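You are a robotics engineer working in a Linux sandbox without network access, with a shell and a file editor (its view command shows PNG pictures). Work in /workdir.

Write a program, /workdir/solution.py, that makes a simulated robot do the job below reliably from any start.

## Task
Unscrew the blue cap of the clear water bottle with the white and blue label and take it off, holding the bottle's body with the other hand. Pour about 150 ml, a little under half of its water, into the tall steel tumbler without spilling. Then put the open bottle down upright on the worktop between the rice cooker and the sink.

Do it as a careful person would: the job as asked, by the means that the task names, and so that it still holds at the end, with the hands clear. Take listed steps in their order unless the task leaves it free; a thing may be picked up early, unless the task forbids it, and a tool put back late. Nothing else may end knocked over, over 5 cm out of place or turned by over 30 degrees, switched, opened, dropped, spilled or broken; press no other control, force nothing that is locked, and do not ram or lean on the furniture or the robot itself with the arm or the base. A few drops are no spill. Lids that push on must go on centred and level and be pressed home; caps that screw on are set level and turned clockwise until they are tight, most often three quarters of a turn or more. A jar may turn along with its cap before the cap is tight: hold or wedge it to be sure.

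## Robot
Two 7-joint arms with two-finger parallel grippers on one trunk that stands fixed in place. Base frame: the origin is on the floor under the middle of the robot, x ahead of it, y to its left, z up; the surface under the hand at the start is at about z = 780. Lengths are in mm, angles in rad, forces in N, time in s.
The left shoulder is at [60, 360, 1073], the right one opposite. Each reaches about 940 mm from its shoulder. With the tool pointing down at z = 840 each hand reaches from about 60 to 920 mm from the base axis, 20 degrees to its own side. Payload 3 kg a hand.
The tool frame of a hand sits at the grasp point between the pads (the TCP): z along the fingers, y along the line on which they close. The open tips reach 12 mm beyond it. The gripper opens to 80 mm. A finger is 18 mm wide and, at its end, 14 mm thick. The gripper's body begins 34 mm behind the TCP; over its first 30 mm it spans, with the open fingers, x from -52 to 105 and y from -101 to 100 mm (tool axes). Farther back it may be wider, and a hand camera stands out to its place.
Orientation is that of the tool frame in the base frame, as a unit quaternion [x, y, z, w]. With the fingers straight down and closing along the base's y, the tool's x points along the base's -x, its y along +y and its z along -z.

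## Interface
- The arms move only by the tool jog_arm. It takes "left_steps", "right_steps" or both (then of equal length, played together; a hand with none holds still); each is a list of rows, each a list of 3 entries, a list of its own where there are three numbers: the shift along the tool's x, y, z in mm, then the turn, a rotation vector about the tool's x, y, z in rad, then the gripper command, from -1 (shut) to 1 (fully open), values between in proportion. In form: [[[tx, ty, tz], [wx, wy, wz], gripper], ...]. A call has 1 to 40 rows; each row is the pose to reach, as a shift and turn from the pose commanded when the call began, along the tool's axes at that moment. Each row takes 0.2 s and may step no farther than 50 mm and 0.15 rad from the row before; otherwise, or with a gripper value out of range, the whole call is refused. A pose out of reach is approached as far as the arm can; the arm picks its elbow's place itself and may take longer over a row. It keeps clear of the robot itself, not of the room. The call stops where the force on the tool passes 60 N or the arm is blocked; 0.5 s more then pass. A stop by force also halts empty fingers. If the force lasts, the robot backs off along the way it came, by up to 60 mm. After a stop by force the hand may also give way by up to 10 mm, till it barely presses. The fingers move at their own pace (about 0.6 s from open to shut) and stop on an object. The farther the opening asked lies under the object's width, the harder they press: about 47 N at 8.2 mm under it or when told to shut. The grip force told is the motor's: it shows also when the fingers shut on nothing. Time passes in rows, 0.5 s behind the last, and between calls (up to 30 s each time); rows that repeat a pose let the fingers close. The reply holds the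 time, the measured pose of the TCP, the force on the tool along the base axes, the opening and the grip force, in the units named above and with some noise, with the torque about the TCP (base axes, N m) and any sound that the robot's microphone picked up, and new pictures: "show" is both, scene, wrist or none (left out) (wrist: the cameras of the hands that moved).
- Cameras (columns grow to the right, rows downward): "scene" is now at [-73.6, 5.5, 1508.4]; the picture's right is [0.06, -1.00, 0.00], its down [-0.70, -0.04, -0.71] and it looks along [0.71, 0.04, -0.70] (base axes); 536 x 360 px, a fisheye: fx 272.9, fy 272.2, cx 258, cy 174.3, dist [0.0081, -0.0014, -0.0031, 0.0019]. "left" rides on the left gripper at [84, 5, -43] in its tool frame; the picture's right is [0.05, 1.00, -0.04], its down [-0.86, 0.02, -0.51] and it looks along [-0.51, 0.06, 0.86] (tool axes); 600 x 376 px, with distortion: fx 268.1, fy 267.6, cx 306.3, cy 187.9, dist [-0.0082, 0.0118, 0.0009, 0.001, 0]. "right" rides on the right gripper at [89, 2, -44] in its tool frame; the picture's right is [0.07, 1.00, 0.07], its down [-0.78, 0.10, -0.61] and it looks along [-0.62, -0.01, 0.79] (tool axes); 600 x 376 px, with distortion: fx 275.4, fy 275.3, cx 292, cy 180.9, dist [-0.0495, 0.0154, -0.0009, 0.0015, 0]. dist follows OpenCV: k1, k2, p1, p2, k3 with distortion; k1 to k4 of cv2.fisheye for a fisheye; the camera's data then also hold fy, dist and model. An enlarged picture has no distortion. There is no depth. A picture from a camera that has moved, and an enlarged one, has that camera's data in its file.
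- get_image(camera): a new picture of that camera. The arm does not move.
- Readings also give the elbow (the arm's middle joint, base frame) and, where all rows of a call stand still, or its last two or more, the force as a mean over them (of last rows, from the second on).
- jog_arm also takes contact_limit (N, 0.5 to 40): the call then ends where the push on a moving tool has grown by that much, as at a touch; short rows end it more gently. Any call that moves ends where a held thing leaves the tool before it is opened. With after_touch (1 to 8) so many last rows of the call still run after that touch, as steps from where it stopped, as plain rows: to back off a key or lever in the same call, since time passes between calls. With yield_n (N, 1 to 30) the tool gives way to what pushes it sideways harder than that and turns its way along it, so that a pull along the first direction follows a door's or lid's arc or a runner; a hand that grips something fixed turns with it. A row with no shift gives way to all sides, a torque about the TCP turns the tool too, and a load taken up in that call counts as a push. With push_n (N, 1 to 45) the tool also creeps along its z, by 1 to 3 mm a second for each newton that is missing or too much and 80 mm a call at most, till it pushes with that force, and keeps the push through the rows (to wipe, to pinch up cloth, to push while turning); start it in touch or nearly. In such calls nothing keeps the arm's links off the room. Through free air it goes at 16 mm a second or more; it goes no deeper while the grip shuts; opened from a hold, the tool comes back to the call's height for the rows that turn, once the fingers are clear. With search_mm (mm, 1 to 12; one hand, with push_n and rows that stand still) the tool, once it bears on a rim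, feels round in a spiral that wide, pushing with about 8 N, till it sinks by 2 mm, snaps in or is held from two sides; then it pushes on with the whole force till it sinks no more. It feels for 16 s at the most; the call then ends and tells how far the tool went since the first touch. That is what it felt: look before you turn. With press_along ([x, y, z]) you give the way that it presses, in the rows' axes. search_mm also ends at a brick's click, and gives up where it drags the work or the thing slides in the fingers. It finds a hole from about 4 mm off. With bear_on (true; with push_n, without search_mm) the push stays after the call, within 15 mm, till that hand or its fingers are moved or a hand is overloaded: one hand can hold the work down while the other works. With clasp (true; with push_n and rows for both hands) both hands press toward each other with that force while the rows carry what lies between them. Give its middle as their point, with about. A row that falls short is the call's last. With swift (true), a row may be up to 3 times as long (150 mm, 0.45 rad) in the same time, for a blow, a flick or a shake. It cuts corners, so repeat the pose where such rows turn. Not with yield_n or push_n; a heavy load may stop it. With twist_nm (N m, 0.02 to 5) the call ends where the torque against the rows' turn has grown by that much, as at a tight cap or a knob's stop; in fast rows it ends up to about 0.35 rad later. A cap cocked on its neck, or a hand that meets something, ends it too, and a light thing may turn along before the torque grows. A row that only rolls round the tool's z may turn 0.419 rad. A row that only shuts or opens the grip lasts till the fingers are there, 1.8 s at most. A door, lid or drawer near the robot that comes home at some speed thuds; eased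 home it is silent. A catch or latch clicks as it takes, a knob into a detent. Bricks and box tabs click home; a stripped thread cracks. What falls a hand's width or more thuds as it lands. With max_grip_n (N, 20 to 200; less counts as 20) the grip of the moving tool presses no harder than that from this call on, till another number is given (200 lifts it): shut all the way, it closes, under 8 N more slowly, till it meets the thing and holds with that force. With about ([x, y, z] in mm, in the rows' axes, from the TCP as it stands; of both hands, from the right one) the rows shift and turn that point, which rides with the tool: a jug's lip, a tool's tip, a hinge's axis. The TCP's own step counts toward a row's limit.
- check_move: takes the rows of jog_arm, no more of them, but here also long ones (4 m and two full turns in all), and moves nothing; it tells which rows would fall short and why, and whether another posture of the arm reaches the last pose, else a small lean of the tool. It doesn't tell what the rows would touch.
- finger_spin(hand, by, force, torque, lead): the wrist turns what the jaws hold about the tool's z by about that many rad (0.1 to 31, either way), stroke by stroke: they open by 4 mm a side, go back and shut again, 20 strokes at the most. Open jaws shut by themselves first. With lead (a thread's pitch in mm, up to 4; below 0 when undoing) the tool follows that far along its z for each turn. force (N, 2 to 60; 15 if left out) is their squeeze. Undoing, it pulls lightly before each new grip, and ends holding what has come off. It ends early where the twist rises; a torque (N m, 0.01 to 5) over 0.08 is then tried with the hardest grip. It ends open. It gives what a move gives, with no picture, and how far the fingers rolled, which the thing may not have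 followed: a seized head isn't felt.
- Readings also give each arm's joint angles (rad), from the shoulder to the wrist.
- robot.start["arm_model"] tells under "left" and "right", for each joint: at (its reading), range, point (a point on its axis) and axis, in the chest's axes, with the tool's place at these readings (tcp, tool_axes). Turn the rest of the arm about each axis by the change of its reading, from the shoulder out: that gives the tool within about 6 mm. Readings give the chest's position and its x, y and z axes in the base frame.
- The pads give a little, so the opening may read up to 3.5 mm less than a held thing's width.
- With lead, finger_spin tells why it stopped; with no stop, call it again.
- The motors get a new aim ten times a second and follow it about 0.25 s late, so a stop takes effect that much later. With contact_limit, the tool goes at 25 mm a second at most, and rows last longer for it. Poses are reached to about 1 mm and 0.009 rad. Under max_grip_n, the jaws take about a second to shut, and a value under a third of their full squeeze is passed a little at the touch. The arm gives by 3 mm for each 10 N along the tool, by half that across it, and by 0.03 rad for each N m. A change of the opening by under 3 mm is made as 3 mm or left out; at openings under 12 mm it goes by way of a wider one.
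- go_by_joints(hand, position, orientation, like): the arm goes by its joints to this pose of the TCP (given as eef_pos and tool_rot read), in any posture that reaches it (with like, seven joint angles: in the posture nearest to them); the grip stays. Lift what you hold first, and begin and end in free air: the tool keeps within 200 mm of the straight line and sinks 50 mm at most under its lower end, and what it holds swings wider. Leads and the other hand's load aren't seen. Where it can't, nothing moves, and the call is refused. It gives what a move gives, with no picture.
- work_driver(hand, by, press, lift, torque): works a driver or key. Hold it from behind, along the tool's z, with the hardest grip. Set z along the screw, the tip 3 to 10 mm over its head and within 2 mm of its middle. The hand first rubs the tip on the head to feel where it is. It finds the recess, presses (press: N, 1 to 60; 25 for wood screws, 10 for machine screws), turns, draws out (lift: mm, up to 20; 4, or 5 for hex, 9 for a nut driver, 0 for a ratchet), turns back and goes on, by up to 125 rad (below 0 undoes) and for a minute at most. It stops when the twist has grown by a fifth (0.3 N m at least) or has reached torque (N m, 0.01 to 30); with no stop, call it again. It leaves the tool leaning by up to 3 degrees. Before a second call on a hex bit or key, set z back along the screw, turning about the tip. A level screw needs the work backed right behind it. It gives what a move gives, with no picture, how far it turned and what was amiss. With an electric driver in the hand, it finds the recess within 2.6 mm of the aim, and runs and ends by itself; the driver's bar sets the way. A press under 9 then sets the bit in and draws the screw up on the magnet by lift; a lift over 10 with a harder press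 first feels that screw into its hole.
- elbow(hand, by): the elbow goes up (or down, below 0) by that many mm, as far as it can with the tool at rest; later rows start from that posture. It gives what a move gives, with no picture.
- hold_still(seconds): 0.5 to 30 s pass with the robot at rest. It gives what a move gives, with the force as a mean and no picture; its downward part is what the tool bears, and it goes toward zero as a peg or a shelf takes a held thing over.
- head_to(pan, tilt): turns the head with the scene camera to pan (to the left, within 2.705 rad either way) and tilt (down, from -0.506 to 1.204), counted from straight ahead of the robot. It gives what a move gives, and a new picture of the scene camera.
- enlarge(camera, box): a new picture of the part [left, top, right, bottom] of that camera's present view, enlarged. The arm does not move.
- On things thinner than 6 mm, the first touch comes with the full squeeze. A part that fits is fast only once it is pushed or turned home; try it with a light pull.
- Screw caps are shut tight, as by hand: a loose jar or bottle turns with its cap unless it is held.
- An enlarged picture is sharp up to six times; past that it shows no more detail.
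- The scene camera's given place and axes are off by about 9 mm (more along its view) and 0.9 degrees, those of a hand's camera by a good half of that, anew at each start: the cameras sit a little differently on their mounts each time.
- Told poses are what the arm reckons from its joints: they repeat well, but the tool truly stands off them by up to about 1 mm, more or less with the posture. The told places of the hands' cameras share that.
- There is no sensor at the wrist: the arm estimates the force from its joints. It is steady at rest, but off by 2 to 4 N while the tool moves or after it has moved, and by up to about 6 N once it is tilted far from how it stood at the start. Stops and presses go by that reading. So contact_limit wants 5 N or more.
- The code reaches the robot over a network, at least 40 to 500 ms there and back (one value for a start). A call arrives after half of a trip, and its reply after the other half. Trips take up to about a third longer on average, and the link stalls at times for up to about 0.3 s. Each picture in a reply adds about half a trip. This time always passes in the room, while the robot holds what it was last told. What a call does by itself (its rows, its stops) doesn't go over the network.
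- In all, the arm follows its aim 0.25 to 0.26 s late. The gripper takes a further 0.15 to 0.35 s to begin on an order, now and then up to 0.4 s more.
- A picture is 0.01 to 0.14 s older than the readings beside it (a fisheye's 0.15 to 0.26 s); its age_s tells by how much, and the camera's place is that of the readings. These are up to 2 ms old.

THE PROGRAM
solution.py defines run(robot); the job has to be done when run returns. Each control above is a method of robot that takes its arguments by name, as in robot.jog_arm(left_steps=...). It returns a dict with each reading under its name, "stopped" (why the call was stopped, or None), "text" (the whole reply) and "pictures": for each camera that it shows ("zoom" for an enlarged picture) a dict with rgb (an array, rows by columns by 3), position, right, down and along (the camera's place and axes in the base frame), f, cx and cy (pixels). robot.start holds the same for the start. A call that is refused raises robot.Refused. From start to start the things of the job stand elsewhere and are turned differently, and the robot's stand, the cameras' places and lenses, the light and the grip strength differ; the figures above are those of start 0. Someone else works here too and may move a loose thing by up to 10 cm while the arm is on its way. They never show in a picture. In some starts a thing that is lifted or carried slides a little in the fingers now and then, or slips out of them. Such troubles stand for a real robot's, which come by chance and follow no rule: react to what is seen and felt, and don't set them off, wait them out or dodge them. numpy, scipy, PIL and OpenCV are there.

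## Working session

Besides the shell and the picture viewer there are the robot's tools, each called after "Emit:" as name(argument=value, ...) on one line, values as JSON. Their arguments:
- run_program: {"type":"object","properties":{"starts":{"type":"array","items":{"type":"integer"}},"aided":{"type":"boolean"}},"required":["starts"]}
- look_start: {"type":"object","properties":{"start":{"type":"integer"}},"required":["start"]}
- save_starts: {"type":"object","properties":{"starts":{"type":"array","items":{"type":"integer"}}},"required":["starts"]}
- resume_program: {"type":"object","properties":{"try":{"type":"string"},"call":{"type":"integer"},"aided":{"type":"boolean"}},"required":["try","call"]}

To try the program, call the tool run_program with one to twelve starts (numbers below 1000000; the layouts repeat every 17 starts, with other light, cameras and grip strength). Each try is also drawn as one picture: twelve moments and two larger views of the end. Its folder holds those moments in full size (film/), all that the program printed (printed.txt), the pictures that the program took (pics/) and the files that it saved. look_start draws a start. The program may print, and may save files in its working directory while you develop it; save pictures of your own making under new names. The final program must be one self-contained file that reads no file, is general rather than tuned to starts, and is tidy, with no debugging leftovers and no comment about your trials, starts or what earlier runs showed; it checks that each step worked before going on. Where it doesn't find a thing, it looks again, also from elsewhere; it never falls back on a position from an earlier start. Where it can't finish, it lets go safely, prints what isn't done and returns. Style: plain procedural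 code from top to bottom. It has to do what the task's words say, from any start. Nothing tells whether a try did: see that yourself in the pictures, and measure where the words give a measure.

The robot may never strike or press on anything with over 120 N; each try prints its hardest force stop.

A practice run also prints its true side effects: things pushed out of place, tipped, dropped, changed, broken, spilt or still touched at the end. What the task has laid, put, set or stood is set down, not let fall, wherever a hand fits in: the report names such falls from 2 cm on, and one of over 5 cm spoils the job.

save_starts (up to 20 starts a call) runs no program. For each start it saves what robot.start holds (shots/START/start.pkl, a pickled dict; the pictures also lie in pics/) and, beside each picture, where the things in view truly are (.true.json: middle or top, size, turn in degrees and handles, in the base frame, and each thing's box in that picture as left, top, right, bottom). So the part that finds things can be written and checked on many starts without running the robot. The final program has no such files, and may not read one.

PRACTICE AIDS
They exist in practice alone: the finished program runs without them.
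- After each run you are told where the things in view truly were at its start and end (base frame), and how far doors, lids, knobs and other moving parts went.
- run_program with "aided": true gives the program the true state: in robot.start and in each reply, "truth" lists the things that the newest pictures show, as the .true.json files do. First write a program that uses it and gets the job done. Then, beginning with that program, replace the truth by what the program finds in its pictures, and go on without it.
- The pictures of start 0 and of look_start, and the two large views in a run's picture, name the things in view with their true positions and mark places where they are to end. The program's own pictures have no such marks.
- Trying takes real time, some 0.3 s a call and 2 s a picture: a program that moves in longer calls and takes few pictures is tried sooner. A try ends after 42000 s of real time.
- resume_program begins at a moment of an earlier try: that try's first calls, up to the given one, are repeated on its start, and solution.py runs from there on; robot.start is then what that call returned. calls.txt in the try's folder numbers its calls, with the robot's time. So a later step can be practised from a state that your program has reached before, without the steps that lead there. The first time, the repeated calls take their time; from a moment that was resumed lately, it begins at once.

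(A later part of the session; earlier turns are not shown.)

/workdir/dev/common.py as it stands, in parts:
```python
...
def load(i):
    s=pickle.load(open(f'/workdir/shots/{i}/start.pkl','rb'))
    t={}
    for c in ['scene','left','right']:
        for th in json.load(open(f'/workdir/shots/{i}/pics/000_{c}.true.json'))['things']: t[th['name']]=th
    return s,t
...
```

```bash
cd /workdir; cat > dev/lib0.py <<'E'
import numpy as np, cv2
from scipy.spatial.transform import Rotation as Rot
np.set_printoptions(precision=2,suppress=True,linewidth=200)
UP=np.array([0,0,1.])
NOW={}
def call(robot,name,**a):
    r=getattr(robot,name)(**a)
    if 'left_eef_pos' in r: NOW.update(r)
    extra=[l for l in r['text'].split('\n') if not l.startswith(('left_','right_','chest','head pan','time','truth'))]
    if r['stopped'] or extra: print('   [%s] t=%s'%(name,r.get('time')),r['stopped'],extra)
    return r
def pose(h): return np.array(NOW[h+'_eef_pos']),Rot.from_quat(NOW[h+'_tool_rot']).as_matrix()
def rows_for(h,poses,grip):
    p0,R0=pose(h)
    return [[(R0.T@(p-p0)).tolist(),Rot.from_matrix(R0.T@R).as_rotvec().tolist(),grip] for p,R in poses]
def glide(robot,h,poses,grip,step=30,turn=0.1,**k):
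    p0,R0=pose(h); out=[]
    for p,R in poses:
        w=Rot.from_matrix(R@R0.T).as_rotvec()
        n=int(np.ceil(max(np.linalg.norm(p-p0)/step,np.linalg.norm(w)/turn,1e-6)))
        out+=[(p0+(p-p0)*s,Rot.from_rotvec(w*s).as_matrix()@R0) for s in np.arange(1,n+1)/n]
        p0,R0=p,R
    for i in range(0,len(out),38):
        r=call(robot,'jog_arm',**{h+'_steps':rows_for(h,out[i:i+38],grip)},**k)
        if r['stopped']: break
    p,R=pose(h)
    print(h,'at',p,'err',p-poses[-1][0],'%.3f'%Rot.from_matrix(R@poses[-1][1].T).magnitude(),'q',NOW[h+'_joint angles'],'F',NOW[h+'_contact_force'],'w',NOW[h+'_grip_width'],NOW[h+'_gripper_force'])
    return r
def side(psi):
    z=np.array([np.cos(psi),np.sin(psi),0]); return np.stack([UP,np.cross(z,UP),z],1)
def down(psi):
    x=-np.array([np.cos(psi),np.sin(psi),0]); return np.stack([x,np.cross(-UP,x),-UP],1)
def quat(R): return Rot.from_matrix(R).as_quat().tolist()
def project(p,X):
    d=np.asarray(X,float)-p['position']; x,y,z=d@p['right'],d@p['down'],d@p['along']
    k=p.get('dist'); fy=p.get('fy',p['f'])
    if p.get('model')=='fisheye':
        r=np.hypot(x,y)+1e-9; th=np.arctan2(r,z); t2=th*th
        s=th*(1+t2*(k[0]+t2*(k[1]+t2*(k[2]+t2*k[3]))))/r
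        a,b=x*s,y*s
    else:
        z=np.maximum(z,1e-3); a,b=x/z,y/z
        if k is not None:
            r2=np.minimum(a*a+b*b,4); g=1+r2*(k[0]+r2*(k[1]+r2*k[4]))
            a,b=a*g+2*k[2]*a*b+k[3]*(r2+2*a*a), b*g+k[2]*(r2+2*b*b)+2*k[3]*a*b
    return np.stack([p['cx']+p['f']*a,p['cy']+fy*b],-1)
MOUNT={}
def cam_now(robot,c):
    if c=='scene': return MOUNT['scene']
    m=MOUNT[c]; p,R=pose(c); out=dict(m)
    out['position']=p+R@m['position']
    for k in ('right','down','along'): out[k]=R@m[k]
    return out
def init(robot,start=None):
    s=start or robot.start
    NOW.update(s)
    MOUNT['scene']=s['pictures']['scene']
    for c in ('left','right'):
        m=dict(s['pictures'][c]); p,R=pose(c)
        m['position']=R.T@(m['position']-p)
        for k in ('right','down','along'): m[k]=R.T@m[k]
        MOUNT[c]=m
    NOW.update(robot.start)
def zoom(robot,c,X,rad):
    cam=cam_now(robot,c); u,v=project(cam,X); h=cam['f']*rad/np.linalg.norm(X-cam['position'])
    H,W=cam['rgb'].shape[:2]
    box=[int(np.clip(u-h,0,W-8)),int(np.clip(v-h,0,H-8)),int(np.clip(u+h,8,W)),int(np.clip(v+h,8,H))]
    return call(robot,'enlarge',camera=c,box=box)['pictures']['zoom']
def weigh(robot,h,tag,sec=2):
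    r=call(robot,'hold_still',seconds=sec); print('WEIGH',tag,r[h+'_mean force'],r[h+'_moment'],'t',r['time']); return np.array(r[h+'_mean force'])
def truth(n): 
    for t in NOW['truth']:
        if t['name']==n: return t
def gocam(robot,h,X,cam_pos,like=None,roll=0):
    pass
E
cat > dev/exp1.py <<'E'
def run(robot):
    init(robot)
    b=np.array(truth('water bottle')['centre']); tz=truth('water bottle')['foot_top_z'][0]
    psi=np.radians(8); R=side(psi); z=R[:,2]
    g=np.array([b[0],b[1],tz+80])-2*z
    r=call(robot,'go_by_joints',hand='left',position=(g-130*z+UP*230).tolist(),orientation=quat(R),like=[1.1,0.9,-0.4,1.5,-1.9,1.0,-0.4])
    print(r['text'])
    call(robot,'get_image',camera='scene')
    glide(robot,'left',[(g-130*z+UP*140,R)],1,show='wrist')
    zoom(robot,'left',b+UP*40,90)
    glide(robot,'left',[(g-130*z+UP*60,R)],1,show='wrist')
    zoom(robot,'left',b+UP*20,60)
    glide(robot,'left',[(g-130*z,R)],1,show='wrist')
    weigh(robot,'left','empty pre')
    glide(robot,'left',[(g,R)],1,step=15,show='both')
    weigh(robot,'left','empty at')
    print(truth('water bottle'))
    r=call(robot,'jog_arm',left_steps=[[[0,0,0],[0,0,0],-1]]*2,max_grip_n=30,show='wrist'); print(NOW['left_grip_width'],NOW['left_gripper_force'])
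    weigh(robot,'left','gripped')
    for k in range(2):
        glide(robot,'left',[(g+UP*30,R)],-1,step=10)
        weigh(robot,'left','up 30')
        weigh(robot,'left','up 30 again')
        glide(robot,'left',[(g+UP*10,R)],-1,step=10)
        weigh(robot,'left','down to 10')
    glide(robot,'left',[(g,R)],-1,step=5)
    weigh(robot,'left','on table')
    top=np.array([b[0],b[1],tz+212]); D=down(np.radians(20))
    glide(robot,'right',[(top+UP*120,D)],1,show='both')
    glide(robot,'right',[(top+UP*30,D)],1,show='wrist')
    zoom(robot,'right',top,30)
    glide(robot,'right',[(top-UP*1,D)],0.3,step=10,show='both')
    print(truth('water bottle'),truth('water bottle cap'))
    r=call(robot,'finger_spin',hand='right',by=-12,force=25,torque=2.0,lead=-3); print(r['text'])
    r=call(robot,'get_image',camera='right'); print(truth('water bottle'),truth('water bottle cap'))
    zoom(robot,'scene',top-UP*60,150)
E
cat dev/lib0.py dev/exp1.py > solution.py
```

```text
(no output)
```

Emit:
run_program(starts=[0], aided=true)

```text
start 0: the program ran to its end; ended at 78 s after 31 calls; force stops 0; side effects: water is still touched; water/cap is still touched; picture: runs/004_start0/film.png
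truly, at the start (base frame, mm): water bottle middle [740.0, -110.0, 884.0], turned -170.0 degrees; steel tumbler middle [877.0, -27.0, 875.0], turned 21.0 degrees; back worktop top [777.0, 165.0, 780.0], turned -97.0 degrees; water bottle cap middle [740.0, -110.0, 984.0], turned -170.0 degrees
truly, at the end (base frame, mm): water bottle middle [740.0, -110.0, 884.0], turned -170.0 degrees; steel tumbler middle [877.0, -27.0, 875.0], turned 21.0 degrees; water bottle cap middle [740.0, -110.0, 992.0], turned -140.0 degrees
[jog_arm] t=49.3 None ["right joints allow a turn about the tool's z of: [2.094, -3.84]"]
right at [ 739.5 -110.1 1112.4] err [-0.5 -0.1  0.4] 0.003 q [0.243, 0.593, 0.171, 1.119, -0.098, 1.435, 0.047] F [-1.4, -1.4, 0.6] w 80.0 0.0
   [jog_arm] t=51.0 None ["right joints allow a turn about the tool's z of: [2.094, -4.014]"]
right at [ 740.1 -110.1 1021.7] err [ 0.1 -0.1 -0.3] 0.003 q [0.232, 0.611, 0.166, 1.323, -0.103, 1.215, 0.054] F [0.0, -1.4, -0.2] w 80.0 0.1
   [enlarge] t=None None ['2.61 times; it has an f, cx and cy of its own']
   [jog_arm] t=52.8 None ["right joints allow a turn about the tool's z of: [2.094, -4.014]"]
right at [ 739.1 -110.2  990.6] err [-0.9 -0.2 -0.4] 0.003 q [0.232, 0.632, 0.162, 1.37, -0.106, 1.15, 0.058] F [-0.9, 0.1, -0.7] w 52.0 0.2
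{'name': 'water bottle', 'centre': [740.0, -110.0, 884.0], 'size': [62.0, 62.0, 208.0], 'yaw': -170.0, 'tilt': 0, 'foot_top_z': [780.0, 989.0]} {'name': 'water bottle cap', 'centre': [740.0, -110.0, 984.0], 'size': [33.0, 33.0, 16.0], 'yaw': -170.0, 'tilt': 0, 'foot_top_z': [976.0, 992.0]}
   [finger_spin] t=77.2 it has come off its thread and is still held ['fingers rolled: -6.807', 'strokes: 3', 'stopped: it has come off its thread and is still held']
time: 77.2
left_eef_pos: [737.8, -110.2, 860.0]
left_tool_rot: [0.706, 0.046, 0.705, -0.052]
left_contact_force: [1.5, -0.3, -1.4]
left_moment: [-0.13, 0.33, 0.51]
left_grip_width: 60.6
left_gripper_force: 26.8
left_joint angles: [1.0, 1.127, -0.36, 1.267, -1.838, 0.953, -0.597]
left_elbow: [256.1, 108.1, 1139.0]
right_eef_pos: [740.0, -110.4, 999.6]
right_tool_rot: [0.907, 0.421, 0.002, -0.003]
right_contact_force: [-0.6, -1.0, -0.2]
right_moment: [0.22, -0.21, -0.15]
right_grip_width: 32.0
right_gripper_force: 23.1
right_joint angles: [-0.154, 0.744, 0.721, 1.342, -0.489, 1.232, -3.416]
right_elbow: [324.9, -346.1, 1263.9]
chest position: [0.2, -0.1, 1073.1]
chest axes: [[1.0, 0.0, -0.0001], [0.0, 1.0, 0.0], [0.0001, 0.0, 1.0]]
head pan, tilt: [0.059, 0.78]
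fingers rolled: -6.807
strokes: 3
stopped: it has come off its thread and is still held
   [get_image] t=None None ['taken']
{'name': 'water bottle', 'centre': [740.0, -110.0, 884.0], 'size': [62.0, 62.0, 208.0], 'yaw': -170.0, 'tilt': 0, 'foot_top_z': [780.0, 989.0]} {'name': 'water bottle cap', 'centre': [740.0, -110.0, 992.0], 'size': [33.0, 33.0, 16.0], 'yaw': -140.0, 'tilt': 1, 'foot_top_z': [984.0, 1000.0]}
   [enlarge] t=None None ['6.10 times; it has an f, cx and cy of its own']
```

```bash
cd /workdir; cut -c1-260 runs/004_start0/printed.txt | head -70; ls runs/004_start0/pics | grep png | tr '\n' ' '
cat > dev/mont.py <<'E'
import sys,cv2,numpy as np
def mont(files,out,cols=3,W=600,H=376):
    ims=[]
    for f in files:
        im=cv2.imread(f) if isinstance(f,str) else f
        s=min(W/im.shape[1],H/im.shape[0]); im=cv2.resize(im,None,fx=s,fy=s,interpolation=cv2.INTER_AREA) if abs(s-1)>0.01 else im
        c=np.zeros((H,W,3),np.uint8); c[:min(H,im.shape[0]),:min(W,im.shape[1])]=im[:H,:W]
        if isinstance(f,str): cv2.putText(c,'/'.join(f.split('/')[-3::2]),(3,14),0,.5,(0,0,255),1)
        ims.append(c)
    while len(ims)%cols: ims.append(np.zeros((H,W,3),np.uint8))
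    cv2.imwrite(out,np.vstack([np.hstack(ims[i:i+cols]) for i in range(0,len(ims),cols)]))
if __name__=='__main__': mont(sys.argv[2:],'/workdir/pics/m.png',int(sys.argv[1]))
E
python3 dev/mont.py 3 $(ls runs/004_start0/pics/*.png | grep -v 000_)
```

```text
time: 3.2
left_eef_pos: [609.2, -128.4, 1090.1]
left_tool_rot: [0.705, 0.049, 0.706, -0.049]
left_contact_force: [1.7, 1.7, 2.6]
left_moment: [-0.16, 0.38, 0.12]
left_grip_width: 80.0
left_gripper_force: 0.0
left_joint angles: [1.267, 0.478, -0.398, 1.787, -1.787, 1.063, -0.803]
left_elbow: [154.2, 165.9, 1319.0]
right_eef_pos: [612.3, -280.5, 1302.5]
right_tool_rot: [0.0, 1.0, 0.0, 0.001]
right_contact_force: [1.0, 0.1, -0.8]
right_moment: [0.22, 0.1, -0.13]
right_grip_width: 80.0
right_gripper_force: 0.0
right_joint angles: [0.075, 0.047, 0.072, 1.412, -0.003, 1.682, 0.145]
right_elbow: [156.0, -346.9, 1385.1]
chest position: [0.1, -0.2, 1073.1]
chest axes: [[1.0, -0.0001, 0.0], [0.0001, 1.0, 0.0], [0.0, 0.0, 1.0]]
head pan, tilt: [0.059, 0.78]
   [get_image] t=None None ['taken']
   [jog_arm] t=5.0 None ["left joints allow a turn about the tool's z of: [2.967, -2.618]"]
left at [ 609.6 -128.2  999.7] err [ 0.32  0.17 -0.3 ] 0.005 q [1.248, 0.635, -0.372, 1.77, -1.805, 1.093, -0.653] F [1.0, -0.1, 4.2] w 80.0 0.0
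   [enlarge] t=None None ['1.84 times; it has an f, cx and cy of its own']
   [jog_arm] t=6.6 None ["left joints allow a turn about the tool's z of: [2.967, -2.618]"]
left at [ 608.8 -128.7  920.7] err [-0.48 -0.33  0.7 ] 0.006 q [1.229, 0.791, -0.344, 1.716, -1.803, 1.115, -0.56] F [0.3, 0.7, 4.4] w 80.0 0.1
   [enlarge] t=None None ['2.35 times; it has an f, cx and cy of its own']
   [jog_arm] t=8.4 None ["left joints allow a turn about the tool's z of: [3.142, -2.618]"]
left at [ 609.1 -128.   859.5] err [-0.18  0.37 -0.5 ] 0.004 q [1.211, 0.929, -0.323, 1.642, -1.798, 1.141, -0.485] F [1.9, 1.0, 3.8] w 80.0 0.1
WEIGH empty pre [1.72, 1.09, 3.5] [-0.03, 0.38, 0.29] t 11.2
   [jog_arm] t=13.7 None ["left joints allow a turn about the tool's z of: [2.967, -2.618]"]
left at [ 738.  -109.3  859.3] err [-0.02  0.98 -0.7 ] 0.009 q [0.997, 1.126, -0.353, 1.267, -1.831, 0.956, -0.602] F [0.1, 0.1, 3.8] w 80.0 0.1
WEIGH empty at [0.14, 0.39, 3.73] [-0.14, 0.46, 0.34] t 16.5
{'name': 'water bottle', 'centre': [740.0, -110.0, 884.0], 'size': [62.0, 62.0, 208.0], 'yaw': -170.0, 'tilt': 0, 'foot_top_z': [780.0, 988.0]}
   [jog_arm] t=18.4 None ["left joints allow a turn about the tool's z of: [2.967, -2.618]"]
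60.6 26.7
WEIGH gripped [0.29, 0.48, 3.71] [-0.22, 0.51, 0.24] t 21.2
   [jog_arm] t=22.6 None ["left joints allow a turn about the tool's z of: [2.967, -2.618]"]
left at [ 738.6 -110.7  890.6] err [ 0.58 -0.42  0.6 ] 0.007 q [1.007, 1.058, -0.367, 1.312, -1.847, 0.937, -0.606] F [1.2, 0.9, -1.5] w 60.6 27.2
WEIGH up 30 [1.33, 0.65, -1.39] [-0.13, 0.56, 0.32] t 25.3
WEIGH up 30 again [1.34, 0.66, -1.39] [-0.15, 0.57, 0.32] t 28.1
   [jog_arm] t=29.3 None ["left joints allow a turn about the tool's z of: [2.967, -2.618]"]
left at [ 737.5 -110.   870. ] err [-0.52  0.28  0.  ] 0.005 q [1.004, 1.105, -0.36, 1.283, -1.834, 0.955, -0.597] F [1.0, 0.0, -0.8] w 60.6 26.5
WEIGH down to 10 [1.12, -0.03, -1.1] [-0.18, 0.53, 0.51] t 32.0
   [jog_arm] t=33.5 None ["left joints allow a turn about the tool's z of: [2.967, -2.618]"]
left at [ 738.7 -110.7  889.8] err [ 0.68 -0.42 -0.2 ] 0.007 q [1.007, 1.059, -0.367, 1.312, -1.845, 0.935, -0.606] F [0.6, -0.7, -1.2] w 60.6 26.7
WEIGH up 30 [0.74, -0.67, -1.22] [-0.01, 0.4, 0.22] t 36.2
WEIGH up 30 again [0.74, -0.67, -1.23] [-0.01, 0.39, 0.22] t 38.9
   [jog_arm] t=40.0 None ["left joints allow a turn about the tool's z of: [2.967, -2.618]"]
left at [ 737.8 -110.   870.5] err [-0.22  0.28  0.5 ] 0.006 q [1.002, 1.103, -0.36, 1.283, -1.833, 0.953, -0.599] F [0.7, -0.1, -1.6] w 60.6 26.3
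WEIGH down to 10 [0.75, 0.07, -1.74] [-0.3, 0.36, 0.41] t 42.7
   [jog_arm] t=44.0 None ["left joints allow a turn about the tool's z of: [2.967, -2.618]"]
left at [ 737.8 -110.2  859.9] err [-0.22  0.08 -0.1 ] 0.002 q [1.0, 1.127, -0.36, 1.267, -1.838, 0.956, -0.59] F [0.4, 0.3, -0.8] w 60.6 26.9
WEIGH on table [0.5, 0.21, -0.37] [-0.06, 0.38, 0.48] t 46.7
   [jog_arm] t=49.3 None ["right joints allow a turn about the tool's z of: [2.094, -3.84]"]
right at [ 739.5 -110.1 1112.4] err [-0.5 -0.1  0.4] 0.003 q [0.243, 0.593, 0.171, 1.119, -0.098, 1.435, 0.047] F [-1.4, -1.4, 0.6] w 80.0 0.0
   [jog_arm] t=51.0 None ["right joints allow a turn about the tool's z of: [2.094, -4.014]"]
right at [ 740.1 -110.1 1021.7] err [ 0.1 -0.1 -0.3] 0.003 q [0.232, 0.611, 0.166, 1.323, -0.103, 1.215, 0.054] F [0.0, -1.4, -0.2] w 80.0 0.1
   [enlarge] t=None None ['2.61 times; it has an f, cx and cy of its own']
   [jog_arm] t=52.8 None ["right joints allow a turn about the tool's z of: [2.094, -4.014]"]
right at [ 739.1 -110.2  990.6] err [-0.9 -0.2 -0.4] 0.003 q [0.232, 0.632, 0.162, 1.37, -0.106, 1.15, 0.058] F [-0.9, 0.1, -0.7] w 52.0 0.2
{'name': 'water bottle', 'centre': [740.0, -110.0, 884.0], 'size': [62.0, 62.0, 208.0], 'yaw': -170.0, 'tilt': 0, 'foot_top_z': [780.0, 989.0]} {'name': 'water bottle cap', 'centre': [740.0, -110.0, 984.0], 'size': [33.0, 33.0, 16.0], 'yaw': -170.0, 'tilt': 0,
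   [finger_spin] t=77.2 it has come off its thread and is still held ['fingers rolled: -6.807', 'strokes: 3', 'stopped: it has come off its thread and is still held']
time: 77.2
left_eef_pos: [737.8, -110.2, 860.0]
left_tool_rot: [0.706, 0.046, 0.705, -0.052]
left_contact_force: [1.5, -0.3, -1.4]
left_moment: [-0.13, 0.33, 0.51]
left_grip_width: 60.6
left_gripper_force: 26.8
000_left.png 000_right.png 000_scene.png 002_scene.png 003_left.png 004_zoom.png 005_left.png 006_zoom.png 007_left.png 010_left.png 010_scene.png 012_left.png 031_right.png 031_scene.png 032_right.png 033_zoom.png 034_right.png 034_scene.png 037_right.png 038_zoom.png 
```

View /workdir/pics/m.png

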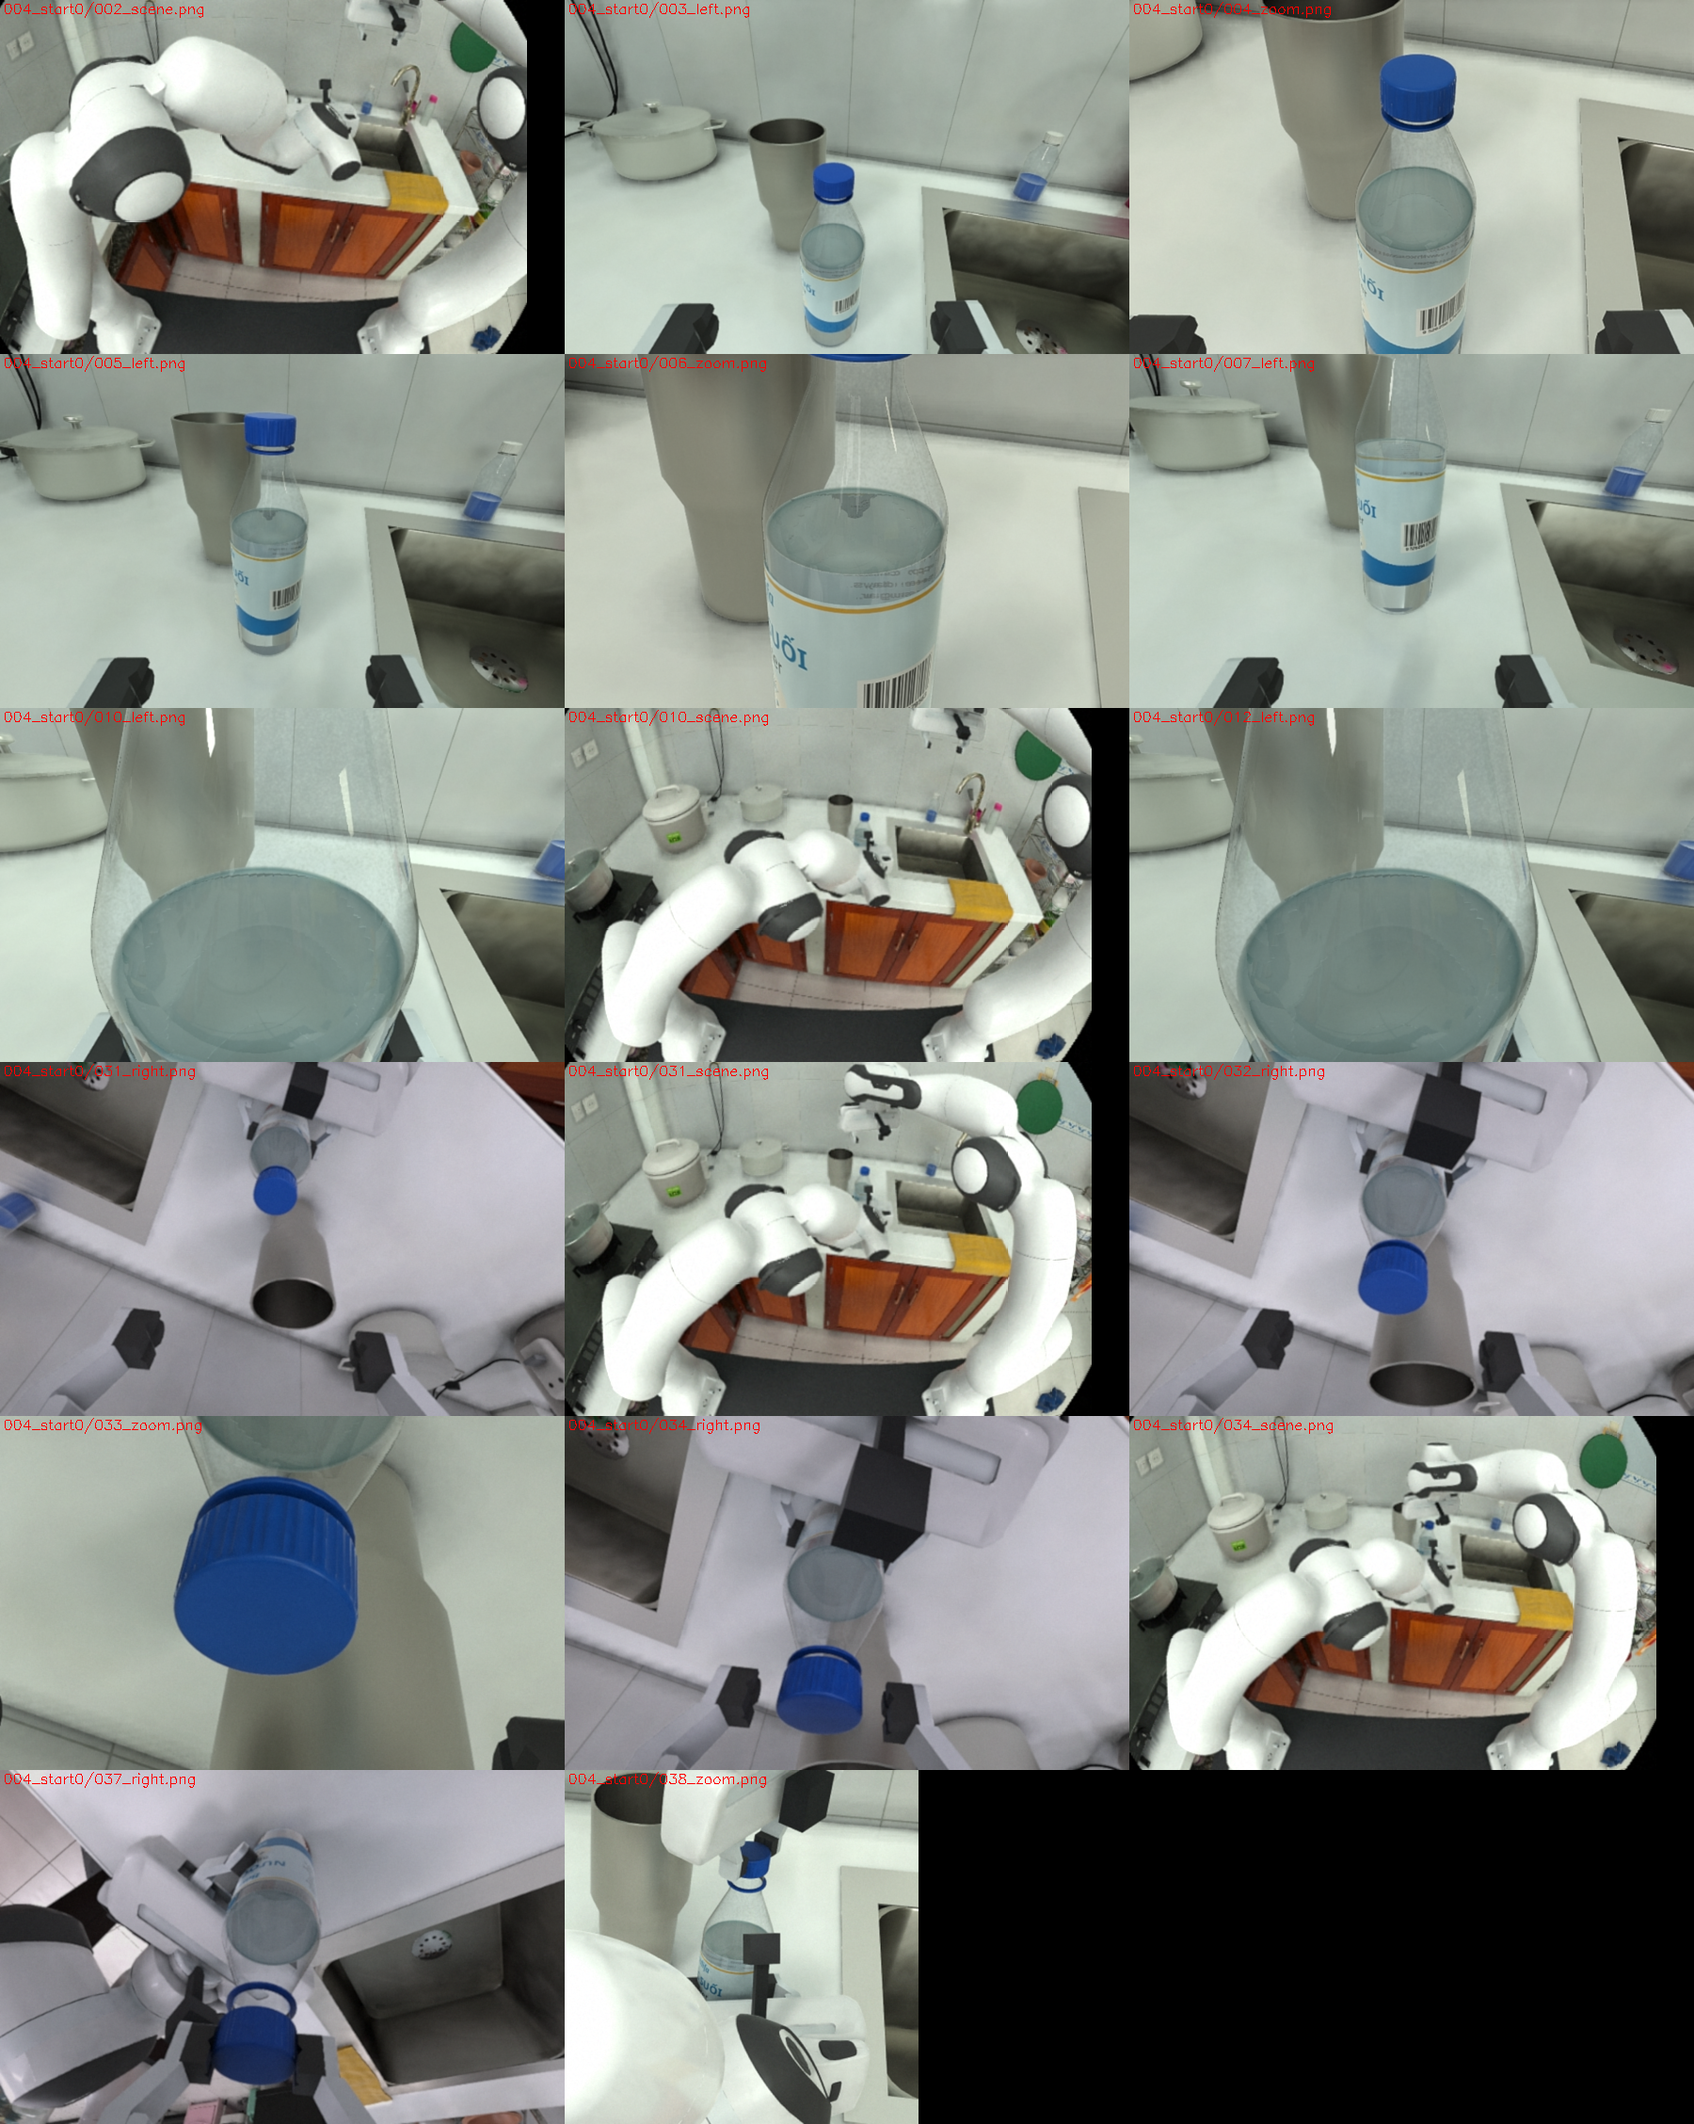

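```bash
cd /workdir; tail -8 runs/004_start0/calls.txt; cat > dev/exp2.py <<'E'
import pickle, os
def pour_pose(u,rim,psi,phi,deg,L=128):
    d=np.array([np.cos(phi),np.sin(phi),0]); ax=np.cross([0,0,1],d)
    T=Rot.from_rotvec(ax*np.radians(deg)).as_matrix(); R=T@side(psi)
    back=np.interp(deg,[0,30,60,75,90],[125,70,15,10,10]); h=np.interp(deg,[0,30,60,75,90],[70,70,55,35,28])
    lip=np.array([u[0],u[1],rim+h])-d*back
    mouth=lip-T@d*13
    return mouth-R[:,0]*L-2*R[:,2],R
def look_pose(h,cam_pos,X,psi):
    m=MOUNT[h]; a=X-cam_pos; a/=np.linalg.norm(a)
    r=np.cross(UP,a); r/=np.linalg.norm(r); d=np.cross(a,r)
    C=np.stack([r,d,a],1); M=np.stack([m['right'],m['down'],m['along']],1)
    R=Rot.from_matrix(C@M.T).as_matrix()
    return cam_pos-R@m['position'],R
def run(robot):
    print(os.getcwd())
    init(robot,pickle.load(open('/workdir/shots/0/start.pkl','rb')))
    call(robot,'hold_still',seconds=0.5)
    tz=780; u=np.array([877,-27,970.])
    p,R=pose('right')
    glide(robot,'right',[(p+UP*50,R)],-1,step=15,show='wrist')
    c=np.array([587,-315,tz+15.])
    D=down(np.radians(-80))
    glide(robot,'right',[(np.array([c[0],c[1],p[2]+50]),D),(c+UP*30,D)],-1)
    glide(robot,'right',[(c-UP*8,D)],-1,step=4,contact_limit=6,show='wrist')
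    p,R=pose('right')
    glide(robot,'right',[(p,R)],0.4)
    glide(robot,'right',[(p+UP*100,R)],0.4,show='wrist')
    print(truth('water bottle cap'))
    lp=look_pose('right',np.array([700,-250,1130.]),u+UP*20+np.array([-40,30,0]),0)
    glide(robot,'right',[(p+UP*300,R),lp],1,show='wrist')
    p,R=pose('left')
    psi=np.radians(20); phi=np.radians(-50)
    p0,R0=pour_pose(u,970,psi,phi,0)
    glide(robot,'left',[(p+UP*50,R),p0*[1,1,0]+UP*(p[2]+50)] and [(p+UP*50,R),(p0,R0)],-1,step=20,show='both')
    weigh(robot,'left','upright')
    glide(robot,'left',[pour_pose(u,970,psi,phi,d) for d in range(5,61,5)],-1,show='both')
    call(robot,'get_image',camera='right')
    for d in [66,70,73,76,78,80,82,84,86]:
        r=glide(robot,'left',[pour_pose(u,970,psi,phi,d)],-1,show='none')
        p,R=pose('left'); print('TILT',d,'%.2f'%np.degrees(np.arccos(R[2,0])),r['time'])
        for k in range(2): weigh(robot,'left',d,0.5)
        zoom(robot,'right',p+R[:,0]*50,150)
        call(robot,'get_image',camera='left')
        for k in range(4): weigh(robot,'left',d,1)
        print(truth('water bottle'))
    glide(robot,'left',[pour_pose(u,970,psi,phi,d) for d in range(80,-1,-5)],-1,show='both')
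    weigh(robot,'left','upright')
    p,R=pose('left'); zoom(robot,'right',p+R[:,0]*20,150); zoom(robot,'right',u,70)
E
cat dev/lib0.py dev/exp2.py > solution.py
```

```text
24 46.7 s hold_still
25 49.3 s jog_arm
26 51.0 s jog_arm
27 51.2 s enlarge
28 52.8 s jog_arm
29 77.2 s finger_spin
30 77.4 s get_image
31 77.7 s enlarge
```

Emit:
resume_program(try="runs/004_start0", call=36, aided=true)

```text
refused: call: 1 to 31 in that try
```

Emit:
resume_program(try="runs/004_start0", call=29, aided=true)

```text
start 0: the program crashed; ended at 84 s after 5 calls; force stops 0; side effects: water is still touched; water/cap is still touched; picture: runs/005_start0/film.png
truly, at the start (base frame, mm): water bottle middle [740.0, -110.0, 884.0], turned -170.0 degrees; steel tumbler middle [877.0, -27.0, 875.0], turned 21.0 degrees; back worktop top [777.0, 165.0, 780.0], turned -97.0 degrees; water bottle cap middle [740.0, -110.0, 984.0], turned -170.0 degrees
truly, at the end (base frame, mm): water bottle middle [740.0, -110.0, 885.0], turned -170.0 degrees; steel tumbler middle [877.0, -27.0, 875.0], turned 21.0 degrees; back worktop top [777.0, 165.0, 780.0], turned -97.0 degrees; water bottle cap middle [635.0, -249.0, 1038.0], turned -106.0 degrees; dish cloth middle [549.0, -583.0, 775.0], its own corners [[501.0, -450.0, 734.0], [477.0, -707.0, 733.0], [628.0, -719.0, 783.0], [649.0, -459.0, 783.0]], 80% lying open
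/workdir/runs/005_start0
   [jog_arm] t=79.9 None ["right joints allow a turn about the tool's z of: [5.76, -0.175]"]
right at [ 739.6 -110.3 1050.8] err [-0.3  0.   1.4] 0.000 q [-0.143, 0.709, 0.738, 1.262, -0.461, 1.337, -3.437] F [-1.7, 0.7, -1.5] w 31.7 45.5
   [jog_arm] t=82.3 None ['right hand out of reach, approached as far as the arm can: row 7 (row 7: joint 7 at its end (1 is at the shoulder); short by 26.0 mm and 0.087 rad)', "right joints allow a turn about the tool's z of: [5.76, 0.0]"]
right at [ 636.7 -249.7 1049.8] err [ 49.7  65.3 224.8] 0.282 q [-0.859, 1.674, 2.04, 1.838, -1.548, 2.049, -3.644] F [-0.4, -0.8, -0.9] w 31.7 45.6
   [jog_arm] t=83.4 None ['right hand out of reach, approached as far as the arm can: row 2 (row 2: joint 2, 7 at its end (1 is at the shoulder); short by 4.0 mm and 0.0 rad)', "right joints allow a turn about the tool's z of: [5.585, 0.0]"]
Traceback (most recent call last):
  File "solution.py", line 100, in run
    glide(robot,'right',[(c-UP*8,D)],-1,step=4,contact_limit=6,show='wrist')
    ~~~~~^^^^^^^^^^^^^^^^^^^^^^^^^^^^^^^^^^^^^^^^^^^^^^^^^^^^^^^^^^^^^^^^^^^
  File "solution.py", line 24, in glide
    r=call(robot,'jog_arm',**{h+'_steps':rows_for(h,out[i:i+38],grip)},**k)
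  File "solution.py", line 7, in call
    r=getattr(robot,name)(**a)
Refused: row 1 steps farther than a row can; nothing moved
```

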